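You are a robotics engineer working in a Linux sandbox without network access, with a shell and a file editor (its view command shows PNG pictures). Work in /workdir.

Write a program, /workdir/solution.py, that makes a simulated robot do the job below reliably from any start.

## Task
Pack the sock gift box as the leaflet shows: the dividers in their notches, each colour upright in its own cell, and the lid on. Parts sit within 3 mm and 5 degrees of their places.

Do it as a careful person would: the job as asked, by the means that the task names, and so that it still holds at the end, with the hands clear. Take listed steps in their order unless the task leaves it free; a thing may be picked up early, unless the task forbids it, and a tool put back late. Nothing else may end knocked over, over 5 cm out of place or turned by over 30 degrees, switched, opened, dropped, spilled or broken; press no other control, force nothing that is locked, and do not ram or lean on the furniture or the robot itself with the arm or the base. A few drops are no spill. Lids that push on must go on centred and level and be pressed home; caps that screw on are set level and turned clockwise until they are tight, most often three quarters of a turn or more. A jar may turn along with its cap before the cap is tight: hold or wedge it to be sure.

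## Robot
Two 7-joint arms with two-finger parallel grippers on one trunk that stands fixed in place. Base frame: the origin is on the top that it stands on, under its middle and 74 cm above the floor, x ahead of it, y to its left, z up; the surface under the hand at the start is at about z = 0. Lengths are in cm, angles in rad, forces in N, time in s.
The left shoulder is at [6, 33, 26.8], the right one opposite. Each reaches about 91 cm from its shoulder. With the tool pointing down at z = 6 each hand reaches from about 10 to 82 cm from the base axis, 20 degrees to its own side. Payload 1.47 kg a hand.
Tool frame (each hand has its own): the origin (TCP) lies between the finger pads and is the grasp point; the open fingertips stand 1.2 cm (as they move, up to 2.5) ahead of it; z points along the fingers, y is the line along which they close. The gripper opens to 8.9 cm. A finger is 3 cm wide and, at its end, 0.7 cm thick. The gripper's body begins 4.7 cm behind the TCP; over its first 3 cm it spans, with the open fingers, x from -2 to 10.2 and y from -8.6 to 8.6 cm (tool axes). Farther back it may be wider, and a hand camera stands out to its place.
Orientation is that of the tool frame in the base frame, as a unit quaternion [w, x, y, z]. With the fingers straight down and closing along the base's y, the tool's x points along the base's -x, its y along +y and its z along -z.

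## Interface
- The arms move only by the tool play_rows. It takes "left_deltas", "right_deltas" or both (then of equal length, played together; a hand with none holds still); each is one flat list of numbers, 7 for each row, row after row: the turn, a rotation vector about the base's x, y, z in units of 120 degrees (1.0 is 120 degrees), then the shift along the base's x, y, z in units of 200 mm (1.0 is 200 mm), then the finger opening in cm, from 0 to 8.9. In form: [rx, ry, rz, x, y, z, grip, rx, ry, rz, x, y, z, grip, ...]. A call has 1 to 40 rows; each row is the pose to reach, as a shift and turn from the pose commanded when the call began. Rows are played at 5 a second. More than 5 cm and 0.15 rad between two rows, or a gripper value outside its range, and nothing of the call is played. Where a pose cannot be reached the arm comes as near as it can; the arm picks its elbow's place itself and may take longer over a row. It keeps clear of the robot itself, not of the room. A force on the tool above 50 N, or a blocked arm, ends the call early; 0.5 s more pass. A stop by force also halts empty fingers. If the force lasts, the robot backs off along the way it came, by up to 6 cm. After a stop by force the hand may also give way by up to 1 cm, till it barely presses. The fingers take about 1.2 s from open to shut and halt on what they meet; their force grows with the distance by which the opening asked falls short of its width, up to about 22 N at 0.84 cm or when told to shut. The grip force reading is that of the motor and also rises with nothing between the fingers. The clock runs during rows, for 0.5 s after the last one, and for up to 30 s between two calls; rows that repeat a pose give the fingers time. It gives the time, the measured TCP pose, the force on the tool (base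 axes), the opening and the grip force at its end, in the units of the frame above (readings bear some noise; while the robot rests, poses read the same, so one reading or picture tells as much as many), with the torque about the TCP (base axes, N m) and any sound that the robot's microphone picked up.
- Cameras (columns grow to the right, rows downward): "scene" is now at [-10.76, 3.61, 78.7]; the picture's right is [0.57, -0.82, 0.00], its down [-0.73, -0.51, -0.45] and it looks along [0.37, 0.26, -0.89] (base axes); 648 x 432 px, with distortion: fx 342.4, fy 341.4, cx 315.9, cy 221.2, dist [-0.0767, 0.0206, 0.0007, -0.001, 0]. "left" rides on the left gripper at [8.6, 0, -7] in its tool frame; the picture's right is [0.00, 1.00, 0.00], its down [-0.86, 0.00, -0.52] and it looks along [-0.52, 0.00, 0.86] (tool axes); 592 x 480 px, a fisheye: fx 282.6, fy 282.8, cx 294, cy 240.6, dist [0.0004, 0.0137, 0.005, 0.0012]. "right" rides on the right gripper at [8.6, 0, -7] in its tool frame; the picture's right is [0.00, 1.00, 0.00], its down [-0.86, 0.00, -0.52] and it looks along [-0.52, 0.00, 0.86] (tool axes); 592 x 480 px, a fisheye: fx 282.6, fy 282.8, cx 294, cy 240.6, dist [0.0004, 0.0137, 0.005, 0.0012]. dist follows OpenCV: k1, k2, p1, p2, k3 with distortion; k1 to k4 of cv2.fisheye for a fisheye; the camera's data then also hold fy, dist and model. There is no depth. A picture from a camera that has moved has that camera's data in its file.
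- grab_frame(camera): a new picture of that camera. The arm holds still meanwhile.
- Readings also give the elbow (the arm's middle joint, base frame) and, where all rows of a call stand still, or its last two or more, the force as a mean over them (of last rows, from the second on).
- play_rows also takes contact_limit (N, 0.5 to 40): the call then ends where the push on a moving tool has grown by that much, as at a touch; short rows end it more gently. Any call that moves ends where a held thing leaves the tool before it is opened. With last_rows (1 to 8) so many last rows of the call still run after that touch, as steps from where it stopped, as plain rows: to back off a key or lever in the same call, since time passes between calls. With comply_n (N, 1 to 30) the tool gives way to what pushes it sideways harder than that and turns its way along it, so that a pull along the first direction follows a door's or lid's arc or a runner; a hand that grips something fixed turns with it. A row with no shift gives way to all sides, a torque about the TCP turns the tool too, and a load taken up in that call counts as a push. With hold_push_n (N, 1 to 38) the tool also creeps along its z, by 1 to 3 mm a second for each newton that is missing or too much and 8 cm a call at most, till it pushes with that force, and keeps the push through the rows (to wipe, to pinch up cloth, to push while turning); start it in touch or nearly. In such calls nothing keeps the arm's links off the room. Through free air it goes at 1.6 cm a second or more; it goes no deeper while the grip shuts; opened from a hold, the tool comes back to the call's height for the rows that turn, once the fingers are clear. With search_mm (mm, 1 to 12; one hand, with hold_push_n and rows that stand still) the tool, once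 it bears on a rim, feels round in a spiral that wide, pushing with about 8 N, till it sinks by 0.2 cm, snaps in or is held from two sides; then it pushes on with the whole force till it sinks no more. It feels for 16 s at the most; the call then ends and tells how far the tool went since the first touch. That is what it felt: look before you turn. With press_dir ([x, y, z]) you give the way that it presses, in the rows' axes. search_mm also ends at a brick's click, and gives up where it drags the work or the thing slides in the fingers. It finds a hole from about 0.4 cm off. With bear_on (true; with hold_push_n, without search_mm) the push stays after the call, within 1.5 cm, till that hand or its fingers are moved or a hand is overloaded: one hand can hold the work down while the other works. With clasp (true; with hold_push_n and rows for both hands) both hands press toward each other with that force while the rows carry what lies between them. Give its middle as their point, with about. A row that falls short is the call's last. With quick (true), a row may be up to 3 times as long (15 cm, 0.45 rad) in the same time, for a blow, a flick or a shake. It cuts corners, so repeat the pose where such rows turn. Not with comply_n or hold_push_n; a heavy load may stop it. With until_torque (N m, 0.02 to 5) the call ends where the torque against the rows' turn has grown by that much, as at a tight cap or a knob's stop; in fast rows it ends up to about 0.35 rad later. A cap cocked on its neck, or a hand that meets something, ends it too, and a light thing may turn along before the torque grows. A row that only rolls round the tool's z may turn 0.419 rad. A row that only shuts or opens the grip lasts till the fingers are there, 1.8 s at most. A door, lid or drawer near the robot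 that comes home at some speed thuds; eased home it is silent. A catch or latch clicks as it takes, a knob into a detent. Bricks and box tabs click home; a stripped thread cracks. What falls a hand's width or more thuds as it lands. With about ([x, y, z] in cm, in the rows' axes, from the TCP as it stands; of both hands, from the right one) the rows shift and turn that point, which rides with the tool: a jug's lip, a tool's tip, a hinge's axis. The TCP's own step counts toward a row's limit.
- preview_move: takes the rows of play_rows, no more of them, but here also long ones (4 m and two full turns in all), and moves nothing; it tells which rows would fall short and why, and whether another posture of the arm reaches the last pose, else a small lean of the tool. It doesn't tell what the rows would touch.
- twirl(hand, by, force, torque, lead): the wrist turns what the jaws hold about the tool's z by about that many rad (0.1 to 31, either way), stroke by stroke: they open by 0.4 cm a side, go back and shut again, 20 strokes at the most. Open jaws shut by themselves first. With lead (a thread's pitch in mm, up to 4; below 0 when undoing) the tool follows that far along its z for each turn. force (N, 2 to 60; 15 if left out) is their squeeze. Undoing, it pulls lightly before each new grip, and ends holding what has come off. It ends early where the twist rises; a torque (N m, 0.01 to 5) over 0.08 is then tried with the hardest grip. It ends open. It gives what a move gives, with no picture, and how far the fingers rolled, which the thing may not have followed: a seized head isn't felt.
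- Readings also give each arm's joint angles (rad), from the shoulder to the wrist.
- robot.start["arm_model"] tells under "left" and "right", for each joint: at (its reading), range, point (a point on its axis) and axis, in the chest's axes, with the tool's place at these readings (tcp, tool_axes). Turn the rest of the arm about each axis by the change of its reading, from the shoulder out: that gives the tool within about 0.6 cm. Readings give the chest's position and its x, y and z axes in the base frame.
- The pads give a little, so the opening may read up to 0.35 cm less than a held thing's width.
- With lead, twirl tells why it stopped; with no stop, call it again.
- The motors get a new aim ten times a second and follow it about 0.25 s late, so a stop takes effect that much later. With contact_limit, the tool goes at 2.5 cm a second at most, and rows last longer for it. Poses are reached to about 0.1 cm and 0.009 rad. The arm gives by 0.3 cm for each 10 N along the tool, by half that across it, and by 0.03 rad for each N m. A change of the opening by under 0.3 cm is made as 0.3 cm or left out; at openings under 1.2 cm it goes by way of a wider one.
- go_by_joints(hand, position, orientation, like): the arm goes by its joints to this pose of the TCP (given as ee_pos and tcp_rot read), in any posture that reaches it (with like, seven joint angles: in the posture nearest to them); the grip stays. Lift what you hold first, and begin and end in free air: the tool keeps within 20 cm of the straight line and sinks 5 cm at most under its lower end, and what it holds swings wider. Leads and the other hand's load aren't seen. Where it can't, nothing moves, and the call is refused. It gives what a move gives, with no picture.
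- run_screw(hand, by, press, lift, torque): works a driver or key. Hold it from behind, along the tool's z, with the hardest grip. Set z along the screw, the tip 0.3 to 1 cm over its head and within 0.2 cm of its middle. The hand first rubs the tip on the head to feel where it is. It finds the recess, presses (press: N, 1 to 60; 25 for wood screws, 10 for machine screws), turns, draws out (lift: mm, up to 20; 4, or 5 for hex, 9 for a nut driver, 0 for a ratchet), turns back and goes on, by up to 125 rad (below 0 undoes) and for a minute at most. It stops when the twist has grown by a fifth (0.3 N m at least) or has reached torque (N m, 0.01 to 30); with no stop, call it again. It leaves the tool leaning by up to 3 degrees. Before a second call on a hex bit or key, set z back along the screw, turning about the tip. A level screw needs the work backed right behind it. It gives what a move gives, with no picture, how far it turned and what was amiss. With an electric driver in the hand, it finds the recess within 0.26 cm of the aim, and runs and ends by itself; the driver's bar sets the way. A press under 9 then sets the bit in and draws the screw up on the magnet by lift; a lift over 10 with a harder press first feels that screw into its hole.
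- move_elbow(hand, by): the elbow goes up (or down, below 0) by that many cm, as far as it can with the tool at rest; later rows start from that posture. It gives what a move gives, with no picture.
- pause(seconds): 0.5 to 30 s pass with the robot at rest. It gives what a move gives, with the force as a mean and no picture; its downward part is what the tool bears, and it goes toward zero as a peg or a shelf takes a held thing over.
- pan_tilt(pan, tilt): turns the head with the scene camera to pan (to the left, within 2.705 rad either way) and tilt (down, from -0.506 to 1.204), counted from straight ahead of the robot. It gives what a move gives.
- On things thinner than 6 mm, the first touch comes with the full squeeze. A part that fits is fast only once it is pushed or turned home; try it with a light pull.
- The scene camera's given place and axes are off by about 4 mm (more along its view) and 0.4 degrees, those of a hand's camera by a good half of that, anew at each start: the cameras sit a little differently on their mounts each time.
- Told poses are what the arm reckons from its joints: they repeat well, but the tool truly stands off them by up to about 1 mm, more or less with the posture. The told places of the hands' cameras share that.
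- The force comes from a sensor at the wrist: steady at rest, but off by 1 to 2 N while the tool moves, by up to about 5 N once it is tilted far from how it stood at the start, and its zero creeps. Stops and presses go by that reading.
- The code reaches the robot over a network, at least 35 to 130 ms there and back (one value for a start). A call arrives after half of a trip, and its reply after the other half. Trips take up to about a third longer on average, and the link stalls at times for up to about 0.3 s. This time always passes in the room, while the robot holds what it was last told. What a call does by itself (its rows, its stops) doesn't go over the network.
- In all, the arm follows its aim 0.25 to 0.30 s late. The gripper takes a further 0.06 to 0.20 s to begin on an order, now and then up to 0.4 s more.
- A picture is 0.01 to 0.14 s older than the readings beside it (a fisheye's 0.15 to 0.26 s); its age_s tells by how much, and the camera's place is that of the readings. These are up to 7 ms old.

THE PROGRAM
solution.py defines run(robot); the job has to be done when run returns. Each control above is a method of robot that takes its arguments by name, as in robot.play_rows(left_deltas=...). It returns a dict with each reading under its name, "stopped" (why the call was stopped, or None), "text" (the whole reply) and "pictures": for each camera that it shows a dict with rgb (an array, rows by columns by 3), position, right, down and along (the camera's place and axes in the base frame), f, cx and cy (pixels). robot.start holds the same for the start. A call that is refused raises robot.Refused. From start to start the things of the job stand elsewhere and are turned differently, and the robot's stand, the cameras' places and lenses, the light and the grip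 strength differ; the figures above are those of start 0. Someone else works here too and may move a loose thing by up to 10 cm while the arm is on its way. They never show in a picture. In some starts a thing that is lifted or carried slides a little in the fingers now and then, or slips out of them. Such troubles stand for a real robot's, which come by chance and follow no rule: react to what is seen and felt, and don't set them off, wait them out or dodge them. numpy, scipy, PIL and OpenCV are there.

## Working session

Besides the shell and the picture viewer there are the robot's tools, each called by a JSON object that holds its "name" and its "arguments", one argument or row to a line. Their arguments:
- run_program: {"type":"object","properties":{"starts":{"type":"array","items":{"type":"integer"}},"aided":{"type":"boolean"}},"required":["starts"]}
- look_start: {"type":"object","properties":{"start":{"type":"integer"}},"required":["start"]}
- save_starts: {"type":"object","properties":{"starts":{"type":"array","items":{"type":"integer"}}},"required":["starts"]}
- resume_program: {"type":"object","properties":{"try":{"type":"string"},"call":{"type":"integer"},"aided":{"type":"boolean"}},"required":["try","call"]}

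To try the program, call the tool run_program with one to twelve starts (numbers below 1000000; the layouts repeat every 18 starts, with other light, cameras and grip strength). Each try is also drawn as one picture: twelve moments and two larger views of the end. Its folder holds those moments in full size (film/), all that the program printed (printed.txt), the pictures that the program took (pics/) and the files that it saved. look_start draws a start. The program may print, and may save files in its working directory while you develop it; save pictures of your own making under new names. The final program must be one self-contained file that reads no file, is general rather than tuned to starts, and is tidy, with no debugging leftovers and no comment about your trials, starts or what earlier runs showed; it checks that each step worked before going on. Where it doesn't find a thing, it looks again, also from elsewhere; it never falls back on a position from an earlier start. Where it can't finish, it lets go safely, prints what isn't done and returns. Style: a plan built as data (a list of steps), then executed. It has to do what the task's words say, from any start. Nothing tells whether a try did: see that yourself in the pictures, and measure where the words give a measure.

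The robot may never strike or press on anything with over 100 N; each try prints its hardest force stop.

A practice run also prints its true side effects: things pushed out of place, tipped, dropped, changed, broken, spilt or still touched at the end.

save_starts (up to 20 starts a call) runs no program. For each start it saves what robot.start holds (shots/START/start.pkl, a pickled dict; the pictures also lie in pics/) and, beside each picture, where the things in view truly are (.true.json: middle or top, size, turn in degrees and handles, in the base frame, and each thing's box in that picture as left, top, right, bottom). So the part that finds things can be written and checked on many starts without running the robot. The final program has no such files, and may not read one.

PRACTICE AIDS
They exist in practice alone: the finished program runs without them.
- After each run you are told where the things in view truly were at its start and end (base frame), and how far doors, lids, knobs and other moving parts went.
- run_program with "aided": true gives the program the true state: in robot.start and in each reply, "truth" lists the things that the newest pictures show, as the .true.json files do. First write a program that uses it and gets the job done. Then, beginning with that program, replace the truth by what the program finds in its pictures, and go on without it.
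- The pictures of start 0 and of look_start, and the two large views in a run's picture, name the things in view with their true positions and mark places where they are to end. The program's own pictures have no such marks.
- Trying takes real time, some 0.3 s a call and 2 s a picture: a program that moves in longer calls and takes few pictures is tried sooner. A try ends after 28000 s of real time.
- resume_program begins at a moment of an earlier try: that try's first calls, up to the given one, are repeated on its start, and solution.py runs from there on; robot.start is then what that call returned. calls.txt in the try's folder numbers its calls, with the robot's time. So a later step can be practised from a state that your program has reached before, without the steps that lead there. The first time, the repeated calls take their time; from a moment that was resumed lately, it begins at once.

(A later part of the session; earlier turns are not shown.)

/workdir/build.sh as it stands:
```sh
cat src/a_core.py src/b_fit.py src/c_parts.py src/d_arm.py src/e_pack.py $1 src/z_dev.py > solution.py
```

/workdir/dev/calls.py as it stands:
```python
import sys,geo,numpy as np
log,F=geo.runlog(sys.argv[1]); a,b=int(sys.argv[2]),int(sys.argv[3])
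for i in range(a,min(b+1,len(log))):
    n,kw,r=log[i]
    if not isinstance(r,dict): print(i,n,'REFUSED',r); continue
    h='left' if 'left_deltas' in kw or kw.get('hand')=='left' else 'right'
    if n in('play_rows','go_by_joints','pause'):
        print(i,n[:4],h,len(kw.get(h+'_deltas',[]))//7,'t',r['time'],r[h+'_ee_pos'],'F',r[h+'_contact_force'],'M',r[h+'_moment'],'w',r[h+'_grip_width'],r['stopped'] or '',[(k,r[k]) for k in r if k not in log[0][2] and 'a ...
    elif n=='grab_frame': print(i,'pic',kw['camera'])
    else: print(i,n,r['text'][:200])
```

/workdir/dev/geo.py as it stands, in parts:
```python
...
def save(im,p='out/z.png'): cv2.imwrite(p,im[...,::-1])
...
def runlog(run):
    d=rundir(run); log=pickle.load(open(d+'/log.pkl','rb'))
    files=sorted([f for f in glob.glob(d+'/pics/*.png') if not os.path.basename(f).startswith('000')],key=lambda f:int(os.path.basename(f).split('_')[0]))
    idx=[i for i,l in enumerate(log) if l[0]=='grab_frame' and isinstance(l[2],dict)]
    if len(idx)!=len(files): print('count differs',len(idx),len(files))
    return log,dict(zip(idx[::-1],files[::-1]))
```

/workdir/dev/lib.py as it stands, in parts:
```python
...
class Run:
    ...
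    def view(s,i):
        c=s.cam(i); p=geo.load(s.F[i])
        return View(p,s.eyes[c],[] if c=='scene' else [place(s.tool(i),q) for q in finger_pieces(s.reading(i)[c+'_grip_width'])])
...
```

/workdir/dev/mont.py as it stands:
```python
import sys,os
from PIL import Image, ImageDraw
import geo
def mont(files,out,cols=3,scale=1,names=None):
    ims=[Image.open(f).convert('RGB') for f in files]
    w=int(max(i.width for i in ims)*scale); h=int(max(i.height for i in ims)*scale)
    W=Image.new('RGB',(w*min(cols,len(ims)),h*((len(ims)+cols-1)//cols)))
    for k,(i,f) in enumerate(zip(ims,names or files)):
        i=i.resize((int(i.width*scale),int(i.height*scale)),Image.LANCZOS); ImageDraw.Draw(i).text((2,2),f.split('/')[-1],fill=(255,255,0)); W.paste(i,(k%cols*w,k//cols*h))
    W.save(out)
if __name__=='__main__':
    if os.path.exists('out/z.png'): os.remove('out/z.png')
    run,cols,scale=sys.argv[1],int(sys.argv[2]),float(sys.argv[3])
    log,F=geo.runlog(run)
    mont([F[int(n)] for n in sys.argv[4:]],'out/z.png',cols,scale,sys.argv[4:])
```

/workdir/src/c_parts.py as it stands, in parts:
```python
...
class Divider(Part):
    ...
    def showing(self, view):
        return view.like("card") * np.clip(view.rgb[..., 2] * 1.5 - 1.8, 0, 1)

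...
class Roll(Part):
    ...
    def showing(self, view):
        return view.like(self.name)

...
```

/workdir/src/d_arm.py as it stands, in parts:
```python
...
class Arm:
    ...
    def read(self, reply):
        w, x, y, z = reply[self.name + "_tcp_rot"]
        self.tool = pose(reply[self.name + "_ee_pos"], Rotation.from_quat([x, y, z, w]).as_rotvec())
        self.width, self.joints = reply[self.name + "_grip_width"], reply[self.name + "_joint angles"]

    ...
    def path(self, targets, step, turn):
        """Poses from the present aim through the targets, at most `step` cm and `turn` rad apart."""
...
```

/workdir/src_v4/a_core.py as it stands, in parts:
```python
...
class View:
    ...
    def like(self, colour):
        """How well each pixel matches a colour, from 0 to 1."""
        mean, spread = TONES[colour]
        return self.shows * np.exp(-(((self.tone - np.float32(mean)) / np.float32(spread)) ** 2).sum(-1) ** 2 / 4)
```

```bash
cd /workdir; sed -n 310,600p src/e_pack.py; cat src/z_dev.py; cat dev/drop.py dev/mk.sh dev/mkd.sh dev/n.sh
```

```text
        room = clearance(places, self.others(part) + [self.box.solid()])
        merit = np.minimum(room, 6) - 0.05 * np.linalg.norm(places - (self.box.pose @ flat(20, 0))[:3, 3], axis=1)
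        for _ in range(10):
            best = np.where(room > 3.3, merit, -np.inf).argmax()
            if room[best] > 3.3:
                yield flat(*places[best, :2])
            room[np.linalg.norm(places - places[best], axis=1) < 5] = 0

    def choose(self, part):
        """A way to the seat. Failing that, a roll goes by a free spot, and what has fallen over is only lifted, to be stood up."""
        self.make_way()
        way = None if part.fallen(part.pose) else self.best_way(part, part.pose)
        if way is None and part.passed_on(part.pose):
            way = self.best_way(part, part.pose, raised(part.pose, 8))
        by_spot = isinstance(part, Roll) and not lies(part.pose) and (way is None or way.cost > 5)
        for spot in self.free_spots(part) if by_spot else ():
            onward = self.best_way(part, spot)
            relay = onward and self.best_way(part, part.pose, spot)
            if relay:
                way = relay if way is None or relay.cost + onward.cost + 1 < way.cost else way
                break
        if way is None and not part.passed_on(part.pose):
            part.lose(part.pose)
            raise Trouble(f"no arm reaches the {part.name} and its place")
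        return way

    # Moving a part

    def drag_clear(self, part):
        """Slides a fallen part with the shut fingertips away from what leaves the fingers no room round it."""
        middle, solids = backed(part.pose, -part.shape[3] / 2), self.others(part) + self.rack + self.box.walls()
        part.lose(middle)
        shifts = level_grid(0, 1, (0, 0), (12, 12)).reshape(-1, 3)
        swept = place(middle, part.core) + np.linspace(0, 1, 13)[:, None, None, None] * shifts[:, None]
        backdrop = on_map(self.backdrop, swept.reshape(-1, 3)).reshape(swept.shape[:-1])
        room = np.minimum(np.minimum(clearance(swept, solids), backdrop) - part.shape[2], 2.5)
        merit = room[-1].mean(1) - 0.03 * np.linalg.norm(shifts, axis=1) - 9 * (room.min((0, 2)) < min(room[0].min() - 0.1, 0.5))
        shift = pose(shifts[merit.argmax()])
        tips = [tool_down(*middle[:3, 3] + (part.shape[2] + fingertip(0) + 0.3) * Z, yaw_of(middle) + turn) for turn in (0, np.pi)]
        options = [(max(self.cost(arm, raised(T, 2), 0, solids) for T in (tool, shift @ tool)), arm, tool) for arm in self.arms for tool in tips]
        cost, arm, tool = min(options, key=lambda option: option[0])
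        note("  DRAG", shift[:2, 3], arm.name, cost)
        if cost == np.inf or not shift[:3, 3].any():
            raise Trouble(f"no arm gets at the {part.name}")
        arm.opening = 0
        arm.travel(raised(tool, CLEAR - tool[2, 3]))
        arm.feel_way(raised(tool, 4))
        arm.move(raised(tool, -1), step=0.25, touch=2)
        arm.wipe(shift @ arm.aim, 3)
        part.lose(arm.aim)
        arm.rise(CLEAR)

    def pick(self, part, way):
        """Takes the part and lifts it."""
        arm, stands = way.arm, part.pose
        part.lose(stands)
        arm.opening = self.opening_for(part, stands)
        lookout = raised(backed(stands @ way.grip, 2.5), 3.5)
        self.failed_grips.append(stands @ way.grip)
        arm.travel(raised(lookout, max(0, CLEAR - lookout[2, 3])))
        arm.feel_way(lookout)
        self.failed_grips.pop()
        if not part.fallen(stands) and not part.passed_on(stands):
            self.post_watcher(part)
            seen = part.refine(arm.look(), stands)
            if seen is None or apart(seen, stands)[0] > 3:
                raise Trouble(f"the {part.name} is not where it was")
            stands = min((seen @ turn for turn in part.turns), key=lambda T: apart(T, stands)[1])
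        tool, by_edges = stands @ way.grip, isinstance(part, Divider) and lies(stands)
        self.failed_grips.append(tool)
        arm.feel_way(raised(backed(tool, 2.5), 2.5), backed(tool, 2.5))
        arm.move(backed(tool, -0.7 * by_edges), step=0.25 if by_edges else 0.5, touch=2 if by_edges else 5)
        if arm.aim[2, 3] > tool[2, 3] + 0.4:
            raise Trouble(f"the fingers met something on the way to the {part.name}")
        if by_edges:
            arm.move(raised(arm.aim, 0.15))
        elif way.spot is None or lies(stands):
            seen = part.at_grip(arm.look(), stands)
            if seen is None or apart(seen, stands)[0] > 0.25: note("  at grip", None if seen is None else (inverse(stands) @ seen)[:3, 3])
            if seen is None or apart(seen, stands)[0] > 0.6:
                part.pose = seen if lies(stands) else None
                raise Trouble(f"the {part.name} is not between the fingers as expected")
            stands = seen
        arm.grip(part, part.HEIGHT if by_edges else part.width)
        self.failed_grips.pop()
        held = inverse(arm.aim) @ stands
        way.source, way.held, self.way = arm.aim, pose((0, -(held @ way.grip)[1, 3], 0)) @ held, way
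        arm.move(raised(arm.aim, 1.5), raised(arm.aim, 7.8), step=1)
        if arm.aim[2, 3] < way.source[2, 3] + 5:
            raise Trouble(f"the {part.name} could not be lifted")

    def hover(self, part, way):
        """Brings the part over its seat. Gives its pose in the tool's frame, seen together with the box."""
        arm, held, found = way.arm, way.held, None
        for _ in range(4):
            end = self.goal(part, way) @ inverse(held)
            far = np.linalg.norm((end - arm.aim)[:2, 3]) > 2
            arm.travel(raised(end, part.approach), end[2, 3] + 7.4 if far else 0)
            found = part.in_hand(self.views_of_seat(arm, part), arm.tool @ way.held, arm.tool)
            if found is None: note("  IN HAND: none")
            else: note.in_hand(part, arm, found, way.held)
            held = held if found is None else inverse(arm.tool) @ found
            shift, turn = apart(self.goal(part, way) @ inverse(held), end)
            if shift < 0.5 and turn < 0.03:
                break
        if found is None and way.troubles:
            raise Trouble(f"the {part.name} cannot be made out in the hand")
        return held

    def lower(self, part, way, held, nudge):
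        """Lowers the part along its entry and pushes it home. Tells whether it got there."""
        arm, poses = way.arm, part.entry(way.grip, way.troubles)
        entry = [self.goal(part, way) @ flat(*nudge) @ T @ inverse(held) for T in poses]
        end = raised(entry[-1], -poses[-1][2, 3])
        if not arm.move(entry[0], step=0.6, touch=5):
            note("  STOPPED early", arm.tool[2, 3] - end[2, 3])
            return False
        for T in entry[1:]:
            if not any(arm.move(T, step=0.18, touch=push) for push in part.pushes):
                note("  STOPPED in entry", arm.tool[:3, 3] - T[:3, 3], arm.tool[2, 3] - end[2, 3])
                return False
        for push in part.pushes:
            arm.move(raised(end, -0.6), step=0.18, touch=push)
            if arm.tool[2, 3] - end[2, 3] > 0.2: note("  STOPPED %.2f" % (arm.tool[2, 3] - end[2, 3]), nudge, push)
        return arm.tool[2, 3] - end[2, 3] < 0.3

    def draw_box_clear(self, part, arm):
        """Slides the box by a seated divider, if it stands so near an arm's base that hands and lid have little room."""
        shifts = level_grid(0, 0.5, (0, 0), (2.5, 2.5)).reshape(-1, 3)
        outline = place(self.box.pose, lattice(np.linspace(-12.25, 12.25, 11), (-6.45, -3, 0, 3, 6.45), [1])) + shifts[:, None]
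        merit = (np.minimum(clearance(outline, self.fixtures).min(1), 4.5) - 0.6 * np.linalg.norm(shifts, axis=1) +
                 3 * np.minimum(clearance(outline, self.standing(part)).min(1), 2))
        shift = pose(shifts[merit.argmax()])
        if shift[:3, 3].any():
            note("  DRAW", shift[:2, 3])
            before = arm.aim
            arm.move(shift @ before, step=0.2, touch=10)
            self.box.pose = flat(*(arm.aim - before)[:2, 3]) @ self.box.pose

    def put_in(self, part, way):
        for nudge in part.nudges:
            if self.lower(part, way, self.hover(part, way), nudge):
                if isinstance(part, Divider):
                    self.draw_box_clear(part, way.arm)
                part.lose(self.goal(part, way))
                way.arm.let_go(part.release)
                way.arm.rise(way.arm.aim[2, 3] + 7)
                return
            way.troubles += 1
        raise Trouble(f"the {part.name} does not go in")

    @staticmethod
    def set_down(arm, tool):
        """Lowers what the hand holds at that pose of the tool until it bears, and lets it go."""
        arm.travel(raised(tool, 7.8), tool[2, 3] + 7.8)
        if arm.move(raised(tool, 2.5), step=0.6, touch=4):
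            arm.move(raised(tool, -1), step=0.2, touch=4)
        arm.let_go(arm.width + 1.5)
        arm.rise(arm.aim[2, 3] + 9)

    def relay(self, part, way):
        self.set_down(way.arm, self.goal(part, way) @ inverse(way.held))
        part.pose = way.spot

    @staticmethod
    def pass_on(part, giver, taker, tool):
        """The taker comes along its fingers to that pose and takes the part over."""
        taker.opening = min(part.width + 3.2, WIDE)
        taker.travel(backed(tool, 6), tool[2, 3])
        taker.feel_way(tool)
        taker.grip(part, part.width)
        giver.let_go(giver.width + 2)
        giver.move(backed(giver.aim, 6), step=1)

    def pass_to_right(self, part, held):
        """The right hand takes the end of a part that the left holds lying, and rolls back until its camera is on top."""
        rolled = lambda angle: EXCHANGE["right"] @ pose(turn=(0, 0, angle))
        options = [(angle, rolled(angle) @ inverse(held @ turn @ part.end_grip)) for angle in np.linspace(-2, 2, 41) for turn in part.turns]
        angle, tool = min(options, key=lambda option: apart(option[1], EXCHANGE["left"])[1] + abs(option[0]) / 10)
        self.left.travel(tool, tool[2, 3])
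        self.pass_on(part, self.left, self.right, rolled(angle))
        self.right.move(*(rolled(angle * share) for share in np.linspace(1, 0, 7)))

    def stand_up(self, part, way):
        """Passes a part that was taken lying from hand to hand, until one of them can carry it on upright."""
        giver = way.arm
        taker = self.right if giver is self.left and isinstance(part, Roll) else self.left
        self.make_way()
        self.right.take_posture(raised(backed(EXCHANGE["right"], 6), 9), [1.14, 0, 0, 2.4, 0, -0.9, 0])
        if giver is self.left:
            self.pass_to_right(part, way.held)
        else:
            self.right.travel(EXCHANGE["right"])
        start = self.right.aim @ (inverse(part.end_grip) if giver is self.left else way.held)
        spots = self.free_spots(part) if isinstance(part, Roll) else [None]
        grips = [(cost, grip) for cost, grip in part.grips if grip[2, 2] < -0.99]
        ways = [way for spot in spots for way in self.ways(part, taker, grips, start, spot)
                if apart(start @ way.grip, EXCHANGE[taker.name])[1] < 0.14 and way.grip[0, 3] >= 0]
        if not ways:
            raise Trouble(f"no arm can carry the {part.name} on")
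        onward = min(ways, key=lambda way: way.cost)
        if taker is self.left:
            self.pass_on(part, self.right, self.left, start @ onward.grip)
        onward.source = way.source if onward.spot is None else self.goal(part, onward) @ onward.grip
        onward.held, self.way = inverse(onward.grip), onward
        self.make_way(taker)

    # The steps

    def pack(self, part):
        """Moves the part until it is seen to sit in its seat."""
        for _ in range(8):
            if not any(arm.holding for arm in self.arms):
                if self.sits(part):
                    return self.box.contents.append(part)
                self.locate(part)
                self.prefer_standing(part)
                way = self.choose(part)
                if way is None:
                    self.drag_clear(part)
                    continue
                self.pick(part, way)
            move = self.put_in if self.way.spot is None else self.stand_up if part.passed_on(self.way.spot) else self.relay
            move(part, self.way)
        raise Trouble(f"the {part.name} does not sit right")

    def recheck(self):
        """Looks once more at all rolls before the lid goes on, and packs again what has been disturbed."""
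        view = self.face(place(self.box.pose, 2 * Y), yaw_of(self.box.pose) + np.pi / 2, 15)
        if view is None:
            raise Trouble("no hand gets a view of the box")
        self.see_box(view)
        for part in [part for part in self.box.contents if isinstance(part, Roll)]:
            seat = self.box.pose @ part.seat
            found = part.refine(view, seat)
            note.check(part, seat, found)
            if found is None or apart(found, seat)[0] > 0.25:
                note("RECHECK", part.name)
                self.box.contents.remove(part)
                part.lose(seat)
        for part in self.loose():
            if isinstance(part, Roll):
                self.pack(part)

    def back_off(self, for_good=False):
        """Takes the arms to their rest. A part is kept in hand through one trouble; else it is put back."""
        self.robot.pause(seconds=1.5)
        for arm in self.arms:
            arm.move(arm.aim)
            if arm.opening == 0 and arm.width > 0.15:
                part, carrier = arm.holding, self.way is not None and arm is self.way.arm
                if carrier:
                    self.way.troubles += 1
                if for_good or not part or not carrier or self.way.troubles > 1:
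                    self.set_down(arm, self.way.source if carrier else raised(arm.aim, -8))
                    if part:
                        part.lose(arm.aim)
            arm.rise(19)
        self.make_way()

    def attempt(self, action, *arguments):
        """Does one step, several times if need be. Gives None, or what kept it from being done."""
        reason = None
        for _ in range(6):
            try:
                if reason:
                    self.back_off()
                action(*arguments)
                return None
            except (Trouble, self.robot.Refused) as trouble:
                note("TROUBLE", trouble)
                reason = str(trouble)
        return reason


def run(robot):
    parts = [Divider("long divider", flat(0, 0, FLOOR), 23.5)]
    parts += [Divider("short divider", flat(x * PITCH, 0, FLOOR, np.pi / 2), 11.9) for x in (1, 0, -1)]
    parts += [Roll(colour, flat((k % 4 - 1.5) * PITCH, (0.5 - k // 4) * PITCH, FLOOR)) for k, colour in enumerate(COLOURS)]
    lid = Lid("lid", flat(0, 0, SHOULDER))
    packer = Packer(robot, parts + [lid])
    note.packer = packer
    plan = [(packer.get_ready,), (packer.find_box,), (packer.calibrate, packer.right), (packer.calibrate, packer.left), (packer.map_backdrop,)]
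    plan += [(packer.pack, part) for part in parts] + [(packer.recheck,), (packer.pack, lid), (packer.survey,)]
    for step in plan:
        if packer.attempt(*step):
            note("FAILED", step[0].__name__, [getattr(a, "name", "") for a in step[1:]])
            print("FAILED")
            packer.attempt(packer.back_off, True)
            break


# ---- development only
import pickle as _pickle, time as _time
class _Note:
    r = None; lines = []; seeks = []; hook = None; limit = 900
    def __call__(s, *a):
        if s.r is not None: s.lines.append(' '.join([str(len(s.r._log) - 1)] + [str(x).replace('array', '').replace('np.float64', '') for x in a]))
    def eyes(s, p): _pickle.dump({c: (e.mount, e.table) for c, e in dict(left=p.left.eye, right=p.right.eye, scene=p.eye).items()}, open('eyes.pkl', 'wb'))
    def backdrop(s, p): cv2.imwrite('backdrop.png', np.uint8(np.clip(p.backdrop * 20 + 128, 0, 255))[::-1, ::-1])
    def preview(s, arm, a, b): s('  preview fails', arm.name, arm.polar(a), arm.polar(b), s.r._log[-1][2]['text'][22:150])
    def truth(s, part, P):
        c = place(P, [0, 0, dict(Divider=1.9, Roll=3.1, Lid=3.2)[type(part).__name__]])
        L = [t for l in s.r._log[-3:] if isinstance(l[2], dict) for t in l[2].get('truth', []) if part.name in t['name']]
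        if not L: return ''
        t = min(L[::-1], key=lambda t: np.linalg.norm(c - t['centre']))
        return f"err {c - t['centre']} tilt {t['tilt']} vs {np.degrees(tilt_of(P)):.1f}"
    def in_hand(s, part, arm, P, G):
        D = inverse(arm.tool) @ P @ inverse(G); a = np.degrees(turn_of(D)[1])
        s('  SLID' if abs(a) > 1.5 or abs(D[2, 3]) > .25 else '  in hand', D[:3, 3], '%.1f' % a, s.truth(part, P))
    def check(s, part, seat, P):
        s('  check', None if P is None else ((inverse(seat) @ P)[:3, 3], s.truth(part, P)))
    def seek(s, p, part, views, site):
        T = [(t['centre'], t['yaw'], t['tilt']) for t in s.r.truth if part.name in t['name'] and np.linalg.norm(np.subtract(t['centre'], site)[:2]) < 25 and t['centre'][2] != 2.3]
        P = part.pose
        s('  SEEK', part.name, site, None if P is None else (place(P, [0, 0, dict(Divider=1.9, Roll=3.1, Lid=3.2)[type(part).__name__]]), round(np.degrees(tilt_of(P)))), 'truth', T)
        s.seeks.append(dict(n=len(views), i=len(s.r._log) - 1, name=part.name, site=site, others=p.others(part), box=p.box.pose)); _pickle.dump(s.seeks, open('seeks.pkl', 'wb'))
note = _Note()
class _Logged:
    def __init__(s, robot):
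        s._r, s.start, s.Refused, s._log = robot, robot.start, robot.Refused, []
        s.truth = {}
        if 'arm_model' not in s.start:
            s.start = dict(robot.pause(seconds=0.5), arm_model={h: dict(point=[[6, y, -26.8]]) for h, y in (('left', 33), ('right', -33))})
        s._note('start', {}, s.start)
    def _note(s, name, kw, rep):
        s._log.append((name, kw, {k: ({c: {a: b for a, b in p.items() if a != 'rgb'} for c, p in v.items()} if k == 'pictures' else v) for k, v in rep.items()}))
        if rep.get('truth'): s.truth = rep['truth']
    def __getattr__(s, name):
        def call(**kw):
            if len(s._log) > note.limit: raise SystemError('too many calls')
            try:
                rep = (note.hook and note.hook(s._r, name, kw)) or getattr(s._r, name)(**kw)
            except s.Refused as e:
                s._log.append((name, kw, str(e))); raise
            s._note(name, kw, rep)
            return rep
        return call
_run = run
def run(robot):
    np.set_printoptions(precision=2, suppress=True, linewidth=200)
    note.r = r = _Logged(robot); note.lines = []; note.seeks = []
    try:
        _run(r)
    finally:
        _pickle.dump(r._log, open('log.pkl', 'wb')); open('notes.txt', 'w').write('\n'.join(note.lines) + '\n')
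        print('cpu %.0f' % _time.process_time())


# ---- development only: emulated drops
class _Dropper:
    """groups: list of (indices to choose from, how many, share of drops that come in the lift)"""
    def __init__(s, groups): s.groups, s.plan, s.n, s.last = groups, None, 0, None
    def __call__(s, r, name, kw):
        if s.plan is None:
            g = np.random.default_rng(int(abs(r.start['left_ee_pos'][0] * 1000 + r.start['right_ee_pos'][1] * 77777)) + int(r.start['pictures']['scene']['rgb'].sum()))
            s.plan = {int(i): ((0, g.uniform(.65, 1)) if g.random() < p else (1, g.uniform(.05, .95))) for idx, n, p in s.groups for i in g.choice(idx, n, False)}
            note('DROPS', s.plan)
        if name != 'play_rows': return None
        p = note.packer
        for arm in p.arms:
            key = arm.name + '_deltas'
            if key in kw and arm.holding:
                i = p.parts.index(arm.holding)
                if s.last is not p.way: s.last, s.n = p.way, -1
                s.n += 1
                if i in s.plan and s.n >= s.plan[i][0]:
                    rows = np.reshape(kw[key], (-1, 7)).copy()
                    k = int(s.plan.pop(i)[1] * (len(rows) - 3))
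                    rows = rows[:k + 3]; rows[k:, 6] = min(arm.width + 2.5, 8.9)
                    r.play_rows(**{key: rows.ravel().tolist()})
                    r.pause(seconds=1)
                    rep = r.play_rows(**{key: [0, 0, 0, 0, 0, 0, 0] * 2})
                    note('DROP', arm.holding.name, s.n, k, rep[arm.name + '_ee_pos'])
                    return rep
# build with emulated drops: sh dev/mk.sh "{4:(1,.5)}"
sh build.sh; cat dev/drop.py >> solution.py; echo "note.hook = _Dropper($1); note.limit = ${2:-1500}" >> solution.py
sh dev/mk.sh "$1" $2
cat >> solution.py <<'F'
_pack = Packer.pack
def _only_dividers(s, part):
    if isinstance(part, Divider): return _pack(s, part)
Packer.pack = _only_dividers; Packer.recheck = lambda s: None
F
python -c "import ast;ast.parse(open('solution.py').read())"
# notable lines of a run's notes
for d in runs/$1*; do echo "== $d"; grep -E "STOP|TROUBLE|MOVED|FAILED|none|None|SEEK|seek|RECHECK|DROP |DRAG|at grip|relay$3" $d/notes.txt | sed 's/divider//; s/truth/T/; s/  */ /g' | cut -c1-${2:-150}; done
```

```bash
cd /workdir; cat dev/tseek.py dev/lib.py dev/mm.py; sed -n 1,40p dev/geo.py
```

```text
# replay recorded 3D seeks
exec(open('dev/lib.py').read())
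import glob,pickle
def mk(name):
    return Divider(name,np.eye(4),23.5 if 'long' in name else 11.9) if 'divider' in name else Lid(name,np.eye(4)) if name=='lid' else Roll(name,np.eye(4))
def cases(pat):
    for f in sorted(glob.glob(f'runs/{pat}/seeks.pkl')):
        d=os.path.dirname(f); lines=open(d+'/notes.txt').read().split('\n'); R=None; seen=set(); prev=0
        for s in pickle.load(open(f,'rb')):
            lo,prev=prev,s['i']
            if not any(l.startswith(f"{s['i']}     seek") for l in lines): continue
            R=R or Run(d[6:8]+'_'+d.split('start')[1])
            idx=[i for i in sorted(R.F) if lo<i<=s['i'] and R.cam(i)!='scene' and abs(R.tool(i)[2,3]-21)<.3 and R.reading(i)[R.cam(i)+'_grip_width']<.1 and i>s['i']-25][-3:]
            T=[t for i in idx for t in R.log[i][2].get('truth',[]) if s['name'] in t['name'] and (t['tilt']>5 or 'divider' not in t['name'])]
            t=T[-1] if T else None
            key=(s['name'],tuple(np.round(t['centre'])) if t else None,tuple(np.round(np.array(s['site'][:2])/8)))
            if key in seen or len(idx)<2: continue
            seen.add(key); yield d[5:],R,s,idx,t
if __name__=='__main__':
    for d,R,s,idx,t in cases(sys.argv[1]):
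        part=mk(s['name']); note.r=type('L',(),dict(_log=[0]))(); note.lines=[]
        bd=(cv2.imread(R.dir+'/backdrop.png',0)[::-1,::-1].astype(float)-128)/20
        t0=time.time(); P=part.seek([R.view(i) for i in idx],s['site'],bd>0,s['others'])
        c=None if P is None else place(P,[0,0,dict(Divider=1.9,Roll=3.1,Lid=3.2)[type(part).__name__]])
        print(d,s['i'],s['name'][:6],len(idx),' '.join(l[2:].strip() for l in note.lines),'| T',t and (t['centre'],t['tilt']),'|',None if P is None else (np.round(c-(t['centre'] if t else 0),1).tolist(),round(np.degrees(tilt_of(P)))),flush=True)
import sys; sys.path.insert(0,'dev')
import geo,os,time,collections
exec(open(os.environ.get('SOL','solution.py')).read())
np.set_printoptions(precision=3,suppress=True,linewidth=220)
class Run:
    def __init__(s,n):
        s.log,s.F=geo.runlog(n); s.eyes={c:Eye() for c in('left','right','scene')}; s.dir=geo.rundir(n)
        if os.path.exists(s.dir+'/eyes.pkl'):
            for c,(m,t) in geo.pickle.load(open(s.dir+'/eyes.pkl','rb')).items(): s.eyes[c].mount,s.eyes[c].table=m,t
        else:
            for c in s.eyes: View(geo.load(s.dir+f'/pics/000_{c}.png'),s.eyes[c])
    def reading(s,i):
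        while not(isinstance(s.log[i][2],dict) and 'left_ee_pos' in s.log[i][2]): i-=1
        return s.log[i][2]
    def cam(s,i): return s.log[i][1]['camera']
    def tool(s,i,h=None):
        h=h or s.cam(i); r=s.reading(i); return pose(r[h+'_ee_pos'],Rotation.from_quat(r[h+'_tcp_rot'],scalar_first=True).as_rotvec())
    def view(s,i):
        c=s.cam(i); p=geo.load(s.F[i])
        return View(p,s.eyes[c],[] if c=='scene' else [place(s.tool(i),q) for q in finger_pieces(s.reading(i)[c+'_grip_width'])])
    def truth(s,i,name): return [t for t in s.log[i][2].get('truth',[]) if name==t['name'] or name+' sock roll'==t['name']]
def fr(t,z=None): return flat(*t['centre'][:2],t['foot_top_z'][0] if z is None else z,np.radians(t['yaw']))
def draw(v,pts_cols,box=None,k=3,gamma=.8):
    x0,y0,x1,y1=box or (0,0,*v.rgb.shape[1::-1])
    im=cv2.resize((255*(v.lens['rgb'][y0:y1,x0:x1]/255.)**gamma).astype(np.uint8),None,fx=k,fy=k,interpolation=cv2.INTER_CUBIC)
    for P,c in pts_cols:
        if P.shape[-1]==3: P=v.project(P)
        for p in P.reshape(-1,2): cv2.circle(im,tuple(int(a) for a in np.round((p-[x0,y0]+.5)*k-.5)),1,c,-1)
    return im
import sys; sys.path.insert(0,'dev')
import geo,os
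from mont import mont
if os.path.exists('out/z.png'): os.remove('out/z.png')
fs=[geo.runlog(a.split(':')[0])[1][int(a.split(':')[1])] for a in sys.argv[3:]]
mont(fs,'out/z.png',int(sys.argv[1]),float(sys.argv[2]),sys.argv[3:])
import numpy as np, cv2, json, pickle
def proj(cam,P):
    P=np.asarray(P,float); d=P-np.array(cam['position'])
    x=d@np.array(cam['right']); y=d@np.array(cam['down']); z=d@np.array(cam['along'])
    k=cam['dist']
    if cam['model']=='fisheye':
        r=np.hypot(x,y); th=np.arctan2(r,z); t2=th*th
        td=th*(1+t2*(k[0]+t2*(k[1]+t2*(k[2]+t2*k[3]))))
        s=td/np.maximum(r,1e-9); u,v=x*s,y*s
    else:
        a,b=x/z,y/z; r2=a*a+b*b; s=1+r2*(k[0]+r2*(k[1]+r2*k[4]))
        u=a*s+2*k[2]*a*b+k[3]*(r2+2*a*a); v=b*s+k[2]*(r2+2*b*b)+2*k[3]*a*b
    return np.stack([cam['f']*u+cam['cx'],cam['fy']*v+cam['cy']],-1)
def rect(cam,o,eu,ev,w,h,res):
    u,v=np.meshgrid((np.arange(int(w/res))+.5)*res-w/2,(np.arange(int(h/res))+.5)*res-h/2)
    P=np.array(o)+u[...,None]*np.array(eu)+v[...,None]*np.array(ev)
    m=proj(cam,P).astype(np.float32)
    return cv2.remap(cam['rgb'],m[...,0],m[...,1],cv2.INTER_CUBIC)
def load(path):
    from PIL import Image
    c=json.load(open(path[:-4]+'.json')); c['rgb']=np.array(Image.open(path).convert('RGB')); return c
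def grid(im,w,h,res,step=1):
    im=im.copy()
    for x in np.arange(-int(w/2),w/2,step):
        u=int(round((x+w/2)/res)); cv2.line(im,(u,0),(u,12),(0,255,255),1); cv2.putText(im,f'{x:g}',(u+2,22),0,.35,(0,255,255))
        for y in np.arange(-int(h/2),h/2,step):
            v=int(round((y+h/2)/res)); cv2.circle(im,(u,v),1,(0,255,255),-1)
    for y in np.arange(-int(h/2),h/2,step):
        v=int(round((y+h/2)/res)); cv2.line(im,(0,v),(12,v),(0,255,255),1); cv2.putText(im,f'{y:g}',(14,v+4),0,.35,(0,255,255))
    return im
def save(im,p='out/z.png'): cv2.imwrite(p,im[...,::-1])
def truth(s):
    T={}
    for c in ['scene','left','right']:
        for x in json.load(open(f'shots/{s}/pics/000_{c}.true.json'))['things']: T[(x['name'],tuple(x['centre']))]=x
    return list(T.values())
def start(s): return pickle.load(open(f'shots/{s}/start.pkl','rb'))
import glob, os
def rundir(run):
    a,_,b=str(run).partition('_'); return glob.glob(f'runs/{int(a):03d}_start'+(b or '*'))[0]
```

```bash
cd /workdir; sh dev/n.sh 025_start20 150 "|SLIP"; sh dev/n.sh 025_start32 150 "|SLIP" | head -40; sh dev/n.sh 025_start50 150 "|SLIP" | head -70
```

```text
== runs/025_start20
41 DROP long 1 1 [37.77, 44.87, 12.9]
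42 SLIP long left [37.77 44.87 12.9 ]
42 TROUBLE the long slipped from the fingers
63 seek 0.65 4784 [0.64 0.66]
63 SEEK long [37.77 44.87 12.9 ] (([53.77, 15.95, 2.07]), 28) T [([38.0, 53.4, 4.2], -89.0, 0)]
69 SEEK long [52.88 15.94 0.39] (([38.37, 54.36, 3.1 ]), 0) T []
85 IN HAND: none
91 STOPPED 1.63 (0, 0) 4
92 STOPPED 0.95 (0, 0) 7
95 IN HAND: none
95 TROUBLE the long cannot be made out in the hand
122 seek 0.55 9265 [0.55 0.55]
122 SEEK long [37.98 53.6 14.72] None T [([38.0, 53.2, 4.2], -89.0, 0)]
134 seek 0.48 2878 [0.45 0.29 0.6 0. 0.57]
134 SEEK long [37.98 53.6 14.72] None T [([38.0, 53.2, 4.2], -89.0, 0)]
145 TROUBLE the long is not where it was
164 seek 0.62 4632 [0.61 0.63]
164 SEEK long [38.89 47.55 1.2 ] (([53.76, 15.86, 2.09]), 28) T [([38.0, 53.2, 4.2], -89.0, 0)]
170 SEEK long [52.87 15.86 0.41] (([30.91, 62.49, 3.1 ]), 0) T []
186 IN HAND: none
194 STOPPED 0.22 (0, 0) 7
200 check None
212 SEEK long [24.49 27.1 0.4 ] (([24.94, 25.44, 2.3 ]), 0) T []
227 IN HAND: none
240 check None
253 seek 0.21 84 [0.12 0.11 0.39]
253 SEEK long [24.98 27. 0.4 ] None T []
266 SEEK long [24.98 27. 0.4 ] (([39.04, 54.27, 3.1 ]), 0) T []
274 TROUBLE the long is not where it was
294 SEEK long [39.04 54.27 1.2 ] (([38.28, 59.29, 3.1 ]), 0) T [([38.1, 53.2, 4.2], -89.0, 0)]
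310 IN HAND: none
316 STOPPED 1.57 (0, 0) 4
317 STOPPED 1.32 (0, 0) 7
320 IN HAND: none
320 TROUBLE the long cannot be made out in the hand
347 seek 0.52 7957 [0.46 0.59]
347 SEEK long [37.97 57.38 14.42] None T [([38.1, 53.3, 4.2], -89.0, 0)]
360 SEEK long [37.97 57.38 14.42] (([38.05, 53.26, 3.1 ]), 0) T [([38.1, 53.3, 4.2], -89.0, 0)]
375 IN HAND: none
382 STOPPED 1.36 (0, 0) 4
383 STOPPED 1.31 (0, 0) 7
386 IN HAND: none
386 TROUBLE the long cannot be made out in the hand
386 FAILED _only_s ['long divider']
== runs/025_start32
42 DROP long 1 14 [28.29, 36.56, 12.27]
43 SLIP long left [28.29 36.56 12.27]
43 TROUBLE the long slipped from the fingers
66 seek 0.39 1564 [0.28 0.52 0.37]
66 SEEK long [28.29 36.56 12.27] None T [([30.4, 38.3, 6.3], 145.0, 0)]
79 seek 0.49 7002 [0.34 0.41 0.17 0.32 0.76 0.46]
79 SEEK long [28.29 36.56 12.27] None T [([30.4, 38.3, 6.3], 145.0, 0)]
101 seek 0.38 1762 [0.1 0.65 0.39]
101 SEEK long [28 30 0] None T [([30.4, 38.3, 6.3], 145.0, 0)]
114 seek 0.46 7978 [0.31 0.34 0.12 0.63 0. 0.57]
114 SEEK long [28 30 0] None T [([30.4, 38.3, 6.3], 145.0, 0)]
131 seek 0.50 7117 [0.37 0.63]
131 SEEK long [28 52 0] None T [([30.4, 38.3, 6.3], 145.0, 0)]
147 seek 0.45 277 [0.45 0.24 0.76 0.35]
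147 SEEK long [28 52 0] None T [([30.4, 38.3, 6.3], 145.0, 0)]
160 seek 0.29 230 [0.17 0.15 0.55]
160 SEEK long [28 5 0] None T []
174 seek 0.45 2005 [0.37 0. 0.4 0.57 0. 0.47]
174 SEEK long [28 5 0] None T []
183 seek 0.26 185 [0.41 0.21 0.17]
183 SEEK long [ 28 -20 0] None T []
192 seek 0.29 1652 [0.01 0.11 0.43 0.23 0.27 0.21]
192 SEEK long [ 28 -20 0] None T []
192 TROUBLE the long was not found
219 seek 0.37 1745 [0.05 0.65 0.39]
219 SEEK long [28 30 0] None T [([30.4, 38.3, 6.3], 145.0, 0)]
232 seek 0.47 7767 [0.32 0.31 0.02 0.62 0. 0.62]
232 SEEK long [28 30 0] None T [([30.4, 38.3, 6.3], 145.0, 0)]
249 seek 0.56 6968 [0.52 0.59]
249 SEEK long [28 52 0] (([52.34, 25.46, 2.22]), 29) T [([30.4, 38.3, 6.3], 145.0, 0)]
256 seek 0.46 1510 [0.47 0.6 0.2 0.59]
256 SEEK long [51.4 25.45 0.56] None T [([30.4, 38.3, 6.3], 145.0, 0)]
268 seek 0.27 231 [0.22 0.47 0.13]
268 SEEK long [28 5 0] None T []
282 seek 0.45 1984 [0.36 0. 0.4 0.57 0. 0.47]
282 SEEK long [28 5 0] None T []
291 seek 0.27 264 [0.44 0.18 0.21]
291 SEEK long [ 28 -20 0] None T []
300 seek 0.28 1693 [0.06 0.15 0.34 0.38 0.23 0.11]
== runs/025_start50
41 DROP long 0 5 [25.25, 53.57, 12.29]
42 SLIP long left [25.25 53.57 12.29]
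42 TROUBLE the long slipped from the fingers
64 SEEK long [25.25 53.57 12.29] (([26.41, 55.23, 3.1 ]), 0) T [([26.4, 55.2, 3.1], -125.0, 0)]
106 DROP short 1 11 [29.7, 23.93, 11.99]
107 SLIP short left [29.7 23.93 11.99]
107 TROUBLE the short slipped from the fingers
119 check None
131 seek 0.50 1457 [0.18 0.62 0.69]
131 SEEK short [29.7 23.93 11.99] None T [([29.5, 29.7, 4.6], -178.0, 7)]
144 SEEK short [29.7 23.93 11.99] (([26.4 , 30.08, 2.3 ]), 0) T [([29.5, 29.7, 4.6], -178.0, 7)]
152 TROUBLE the short is not where it was
170 seek 0.46 561 [0.71 0.36 0.3 ]
170 SEEK short [26.4 30.08 0.4 ] None T [([29.5, 29.7, 4.6], -178.0, 7)]
182 SEEK short [26.4 30.08 0.4 ] (([17.92, 60.96, 3.1 ]), 0) T [([29.5, 29.7, 4.6], -178.0, 7)]
233 TROUBLE the left arm was stopped on its way
248 IN HAND: none
248 TROUBLE the short cannot be made out in the hand
276 SEEK short [22.42 61.55 18.48] (([23.03, 62.28, 3.1 ]), 0) T [([19.3, 61.6, 2.5], -125.0, 90), ([23.1, 62.3, 3.1], -125.0, 0)]
327 seek 0.41 1401 [-0. 0.57 0.65]
327 SEEK short [28 30 0] None T []
340 seek 0.53 7908 [ 0.57 0.3 -0.02 0.63 0. 0.62]
340 SEEK short [28 30 0] None T []
357 seek 0.86 17137 [0.79 0.93]
357 SEEK short [28 52 0] (([19.25, 61.59, 2.57]), 90) T [([19.3, 61.6, 2.5], -125.0, 90)]
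373 seek 0.90 10454 [0.78 0.94 0.92 0.96]
373 SEEK short [20.8 60.5 2.57] (([19.27, 61.6 , 2.62]), 90) T [([19.3, 61.6, 2.5], -125.0, 90)]
377 short left cost 0.0 relay
384 SLIP short left [19.27 61.56 12.58]
384 TROUBLE the short slipped from the fingers
404 seek 0.83 8450 [0.74 0.92]
404 SEEK short [19.27 61.56 12.58] (([14.79, 63.83, 0.26]), 90) T [([14.8, 63.8, 0.2], -127.0, 90)]
420 seek 0.89 7217 [0.73 0.92 0.92 0.98]
420 SEEK short [13.27 64.97 0.26] (([14.81, 63.85, 0.36]), 90) T [([14.8, 63.8, 0.2], -127.0, 90)]
422 DRAG [-2. 0.] left 0.0
442 seek 0.92 10810 [0.9 0.94]
442 SEEK short [12.78 63.85 2.71] (([13.65, 63.89, 0.21]), 90) T [([13.7, 63.8, 0.2], -127.0, 90)]
457 seek 0.92 5730 [0.89 0.92 0.92 0.93]
457 SEEK short [12.13 65.03 0.21] (([13.68, 63.91, 0.18]), 90) T [([13.7, 63.8, 0.2], -127.0, 90)]
461 short left cost 1.9 relay
465 TROUBLE the fingers met something on the way to the short 
485 seek 0.94 10727 [0.92 0.95]
485 SEEK short [12.15 65.04 0.18] (([13.66, 63.92, 0.19]), 90) T [([13.7, 63.8, 0.2], -127.0, 90)]
500 seek 0.93 5431 [0.92 0.94 0.92 0.93]
500 SEEK short [12.14 65.06 0.19] (([13.67, 63.92, 0.17]), 90) T [([13.7, 63.8, 0.2], -127.0, 90)]
504 short left cost 2.8 relay
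508 TROUBLE the fingers met something on the way to the short 
528 seek 0.94 10714 [0.92 0.96]
528 SEEK short [12.15 65.06 0.17] (([13.67, 63.9 , 0.21]), 90) T [([13.7, 63.8, 0.2], -127.0, 90)]
543 seek 0.93 5417 [0.92 0.95 0.92 0.92]
543 SEEK short [12.15 65.04 0.21] (([13.68, 63.91, 0.18]), 90) T [([13.7, 63.8, 0.2], -127.0, 90)]
547 short left cost 4.9 relay
551 TROUBLE the fingers met something on the way to the short 
571 seek 0.94 10640 [0.93 0.96]
571 SEEK short [12.16 65.05 0.18] (([13.66, 63.89, 0.21]), 90) T [([13.7, 63.8, 0.2], -127.0, 90)]
586 seek 0.93 5455 [0.92 0.95 0.91 0.93]
586 SEEK short [12.14 65.04 0.21] (([13.68, 63.9 , 0.2 ]), 90) T [([13.7, 63.8, 0.2], -127.0, 90)]
590 short left cost 5.8 relay
594 TROUBLE the fingers met something on the way to the short 
614 seek 0.94 10751 [0.92 0.95]
614 SEEK short [12.16 65.04 0.2 ] (([13.67, 63.92, 0.22]), 90) T [([13.7, 63.8, 0.2], -127.0, 90)]
629 seek 0.92 5359 [0.92 0.94 0.91 0.93]
629 SEEK short [12.15 65.07 0.22] (([13.69, 63.91, 0.17]), 90) T [([13.7, 63.8, 0.2], -127.0, 90)]
633 short left cost 7.9 relay
637 TROUBLE the fingers met something on the way to the short 
637 FAILED _only_s ['short divider']
```

```bash
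cd /workdir; python - <<'E'
import sys; sys.path.insert(0,'dev')
import geo
for r,a,b in (('25_20',43,70),('25_20',100,135),('25_32',43,80),('25_50',107,145),('25_50',430,466)):
    log,F=geo.runlog(r); print(r,[(i,log[i][1].get('camera')) for i in sorted(F) if a<=i<=b])
E
python dev/calls.py 25_50 460 466
```

```text
25_20 [(53, 'left'), (56, 'left'), (66, 'left'), (69, 'left')]
25_20 [(111, 'left'), (114, 'left'), (125, 'left'), (128, 'left'), (134, 'left')]
25_32 [(53, 'left'), (56, 'left'), (66, 'right'), (70, 'left'), (74, 'left'), (79, 'left')]
25_50 [(117, 'left'), (119, 'right'), (123, 'left'), (126, 'left'), (131, 'right'), (135, 'left'), (141, 'right'), (144, 'right')]
25_50 [(430, 'left'), (433, 'left'), (445, 'left'), (448, 'left')]
460 preview_move every row is in reach
461 preview_move every row is in reach
462 play left 6 t 864.2 [13.66, 63.89, 17.0] F [0.7, -0.2, -0.1] M [0.03, 0.12, -0.03] w 5.01  [('stops so far', '1, the hardest at 50 N')]
463 play left 20 t 868.8 [13.72, 63.91, 8.39] F [0.0, -0.3, 0.2] M [0.05, 0.01, -0.04] w 5.01  [('stops so far', '1, the hardest at 50 N')]
464 play left 9 t 871.2 [13.69, 63.91, 4.89] F [0.3, -0.7, 0.1] M [0.11, 0.06, -0.02] w 5.01  [('stops so far', '1, the hardest at 50 N')]
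465 play left 15 t 873.1 [13.65, 63.91, 3.79] F [0.2, 0.1, 0.6] M [-0.01, 0.05, -0.02] w 5.01 stopped in row 6 (left hand): the force on the tool changed by as much as was asked; the commanded pose now lies on the row's line, as far along as the tool got [('stops so far', '1, the hardest at 50 N'), ('stopped in row 6 (left hand)', "the force on the tool changed by as much as was asked; the commanded pose now lies on the row's line, as far along as the tool got")]
466 paus right 0 t 875.2 [36.9, -41.3, 28.02] F [0.0, -0.4, -0.3] M [0.09, 0.01, 0.02] w 0.0  [('stops so far', '1, the hardest at 50 N')]
```

```bash
cd /workdir; python dev/mm.py 3 0.9 25_20:53 25_20:56 25_20:111 25_32:53 25_32:56 25_32:66 25_50:123 25_50:126 25_50:131 25_50:430 25_50:445 25_50:448
```

```text
(no output)
```

View /workdir/out/z.png

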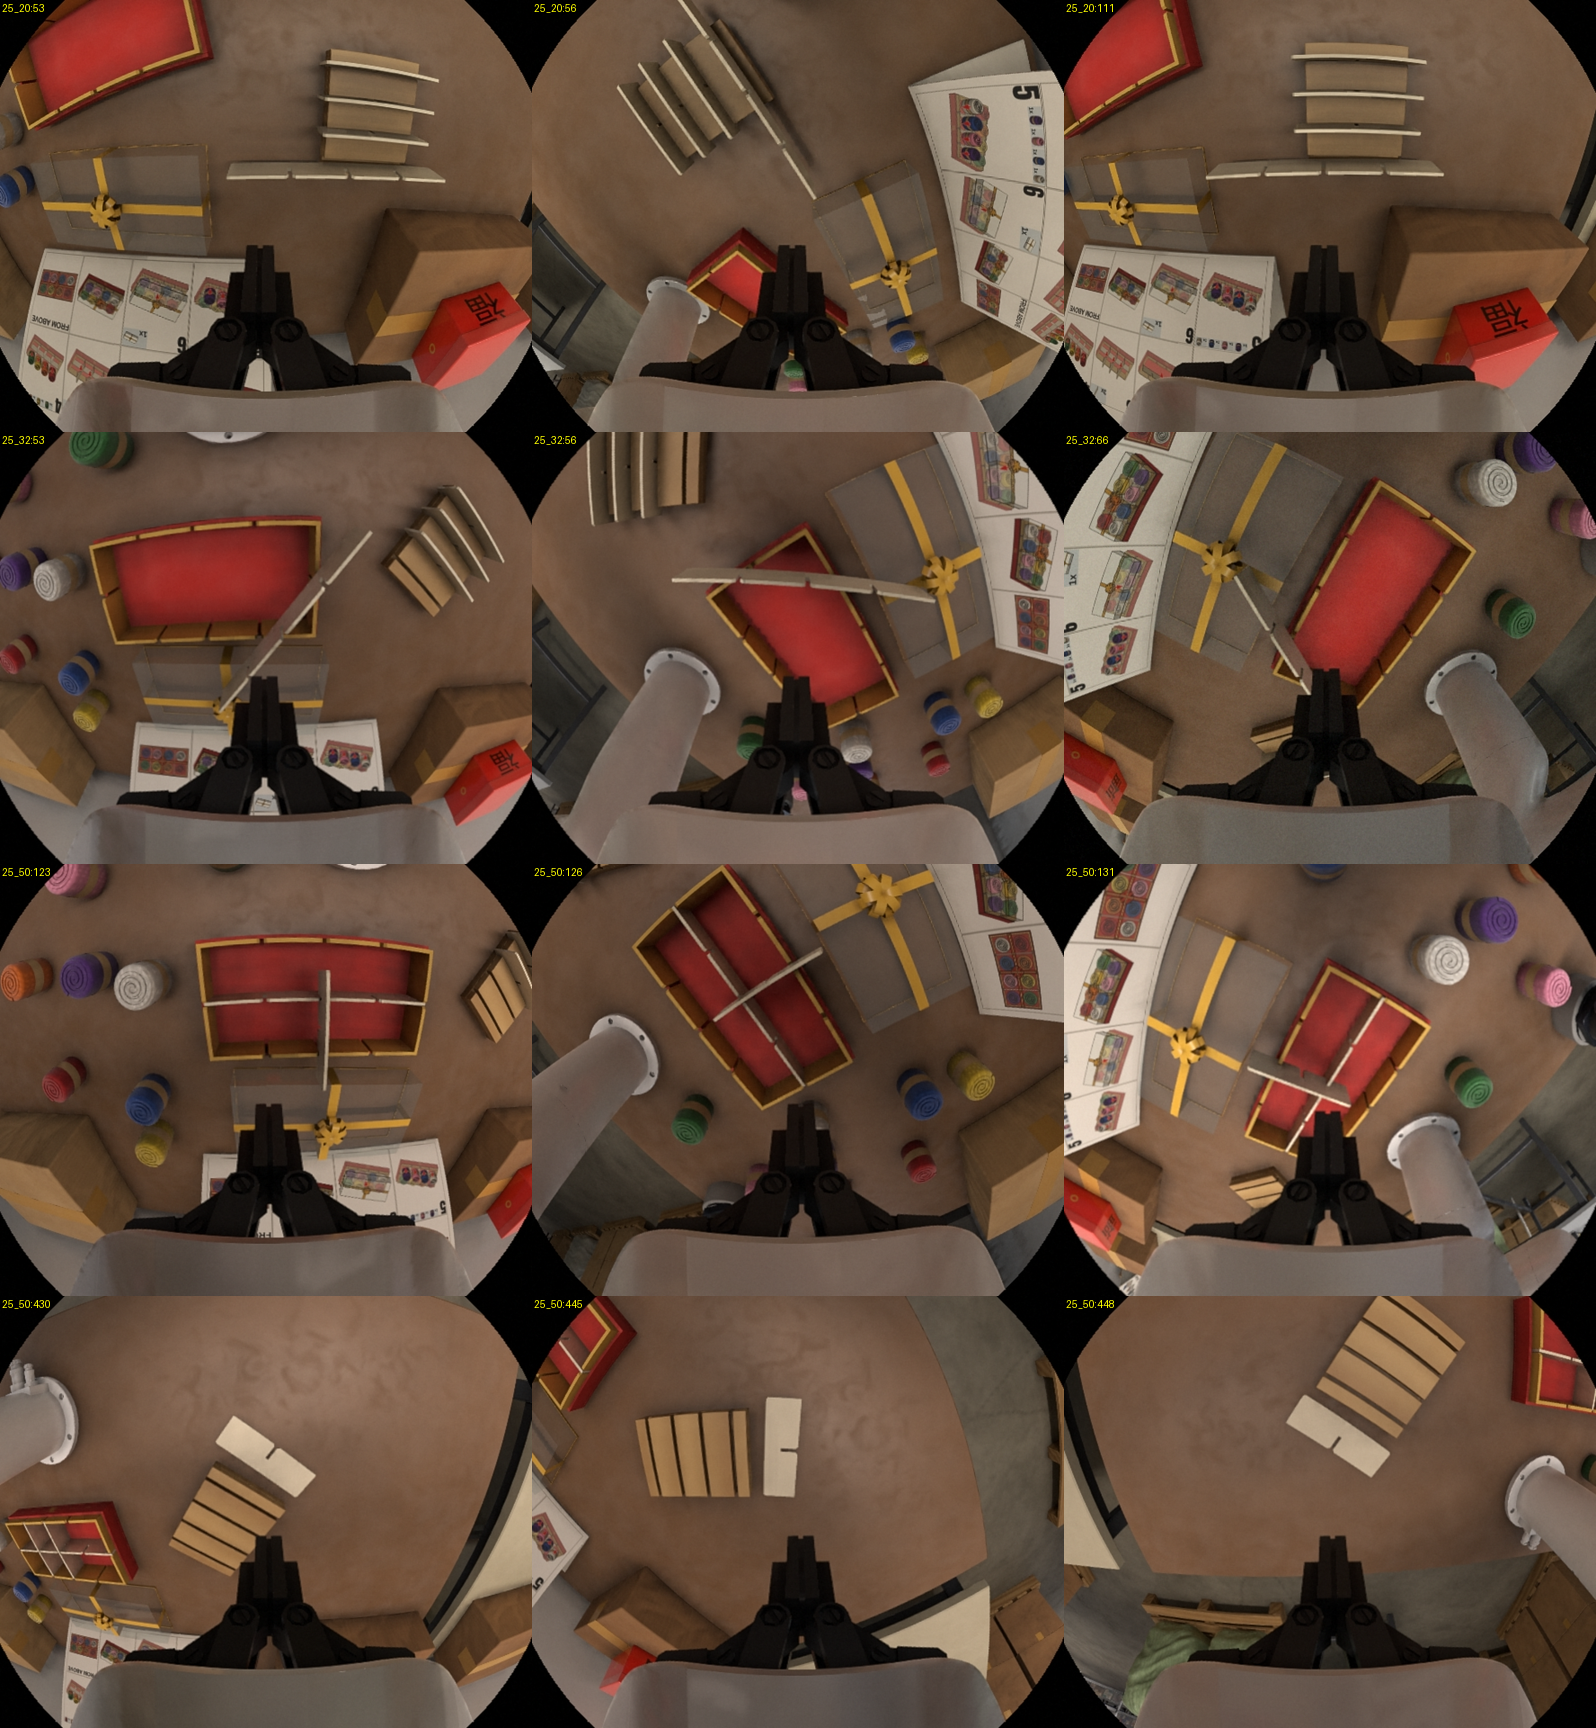

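```bash
cd /workdir; sh build.sh; cat > /tmp/a.py <<'E'
exec(open('dev/lib.py').read())
ims=[]
d=Divider('x',np.eye(4),11.9)
for r,i in (('25_20',53),('25_20',56),('25_32',53),('25_32',56),('25_50',126),('25_50',131)):
    v=Run(r).view(i)
    ims.append(np.dstack([d.showing(v),v.like('card'),v.like('card')])[:400])
geo.save(np.uint8(255*np.vstack([np.hstack(ims[:3]),np.hstack(ims[3:])])))
E
python /tmp/a.py; grep -c "IN HAND: none" runs/0{19,20,21,22,23,24}*/notes.txt | grep -v ":0"; ls runs/*/seeks.pkl | wc -l
```

```text
55
```

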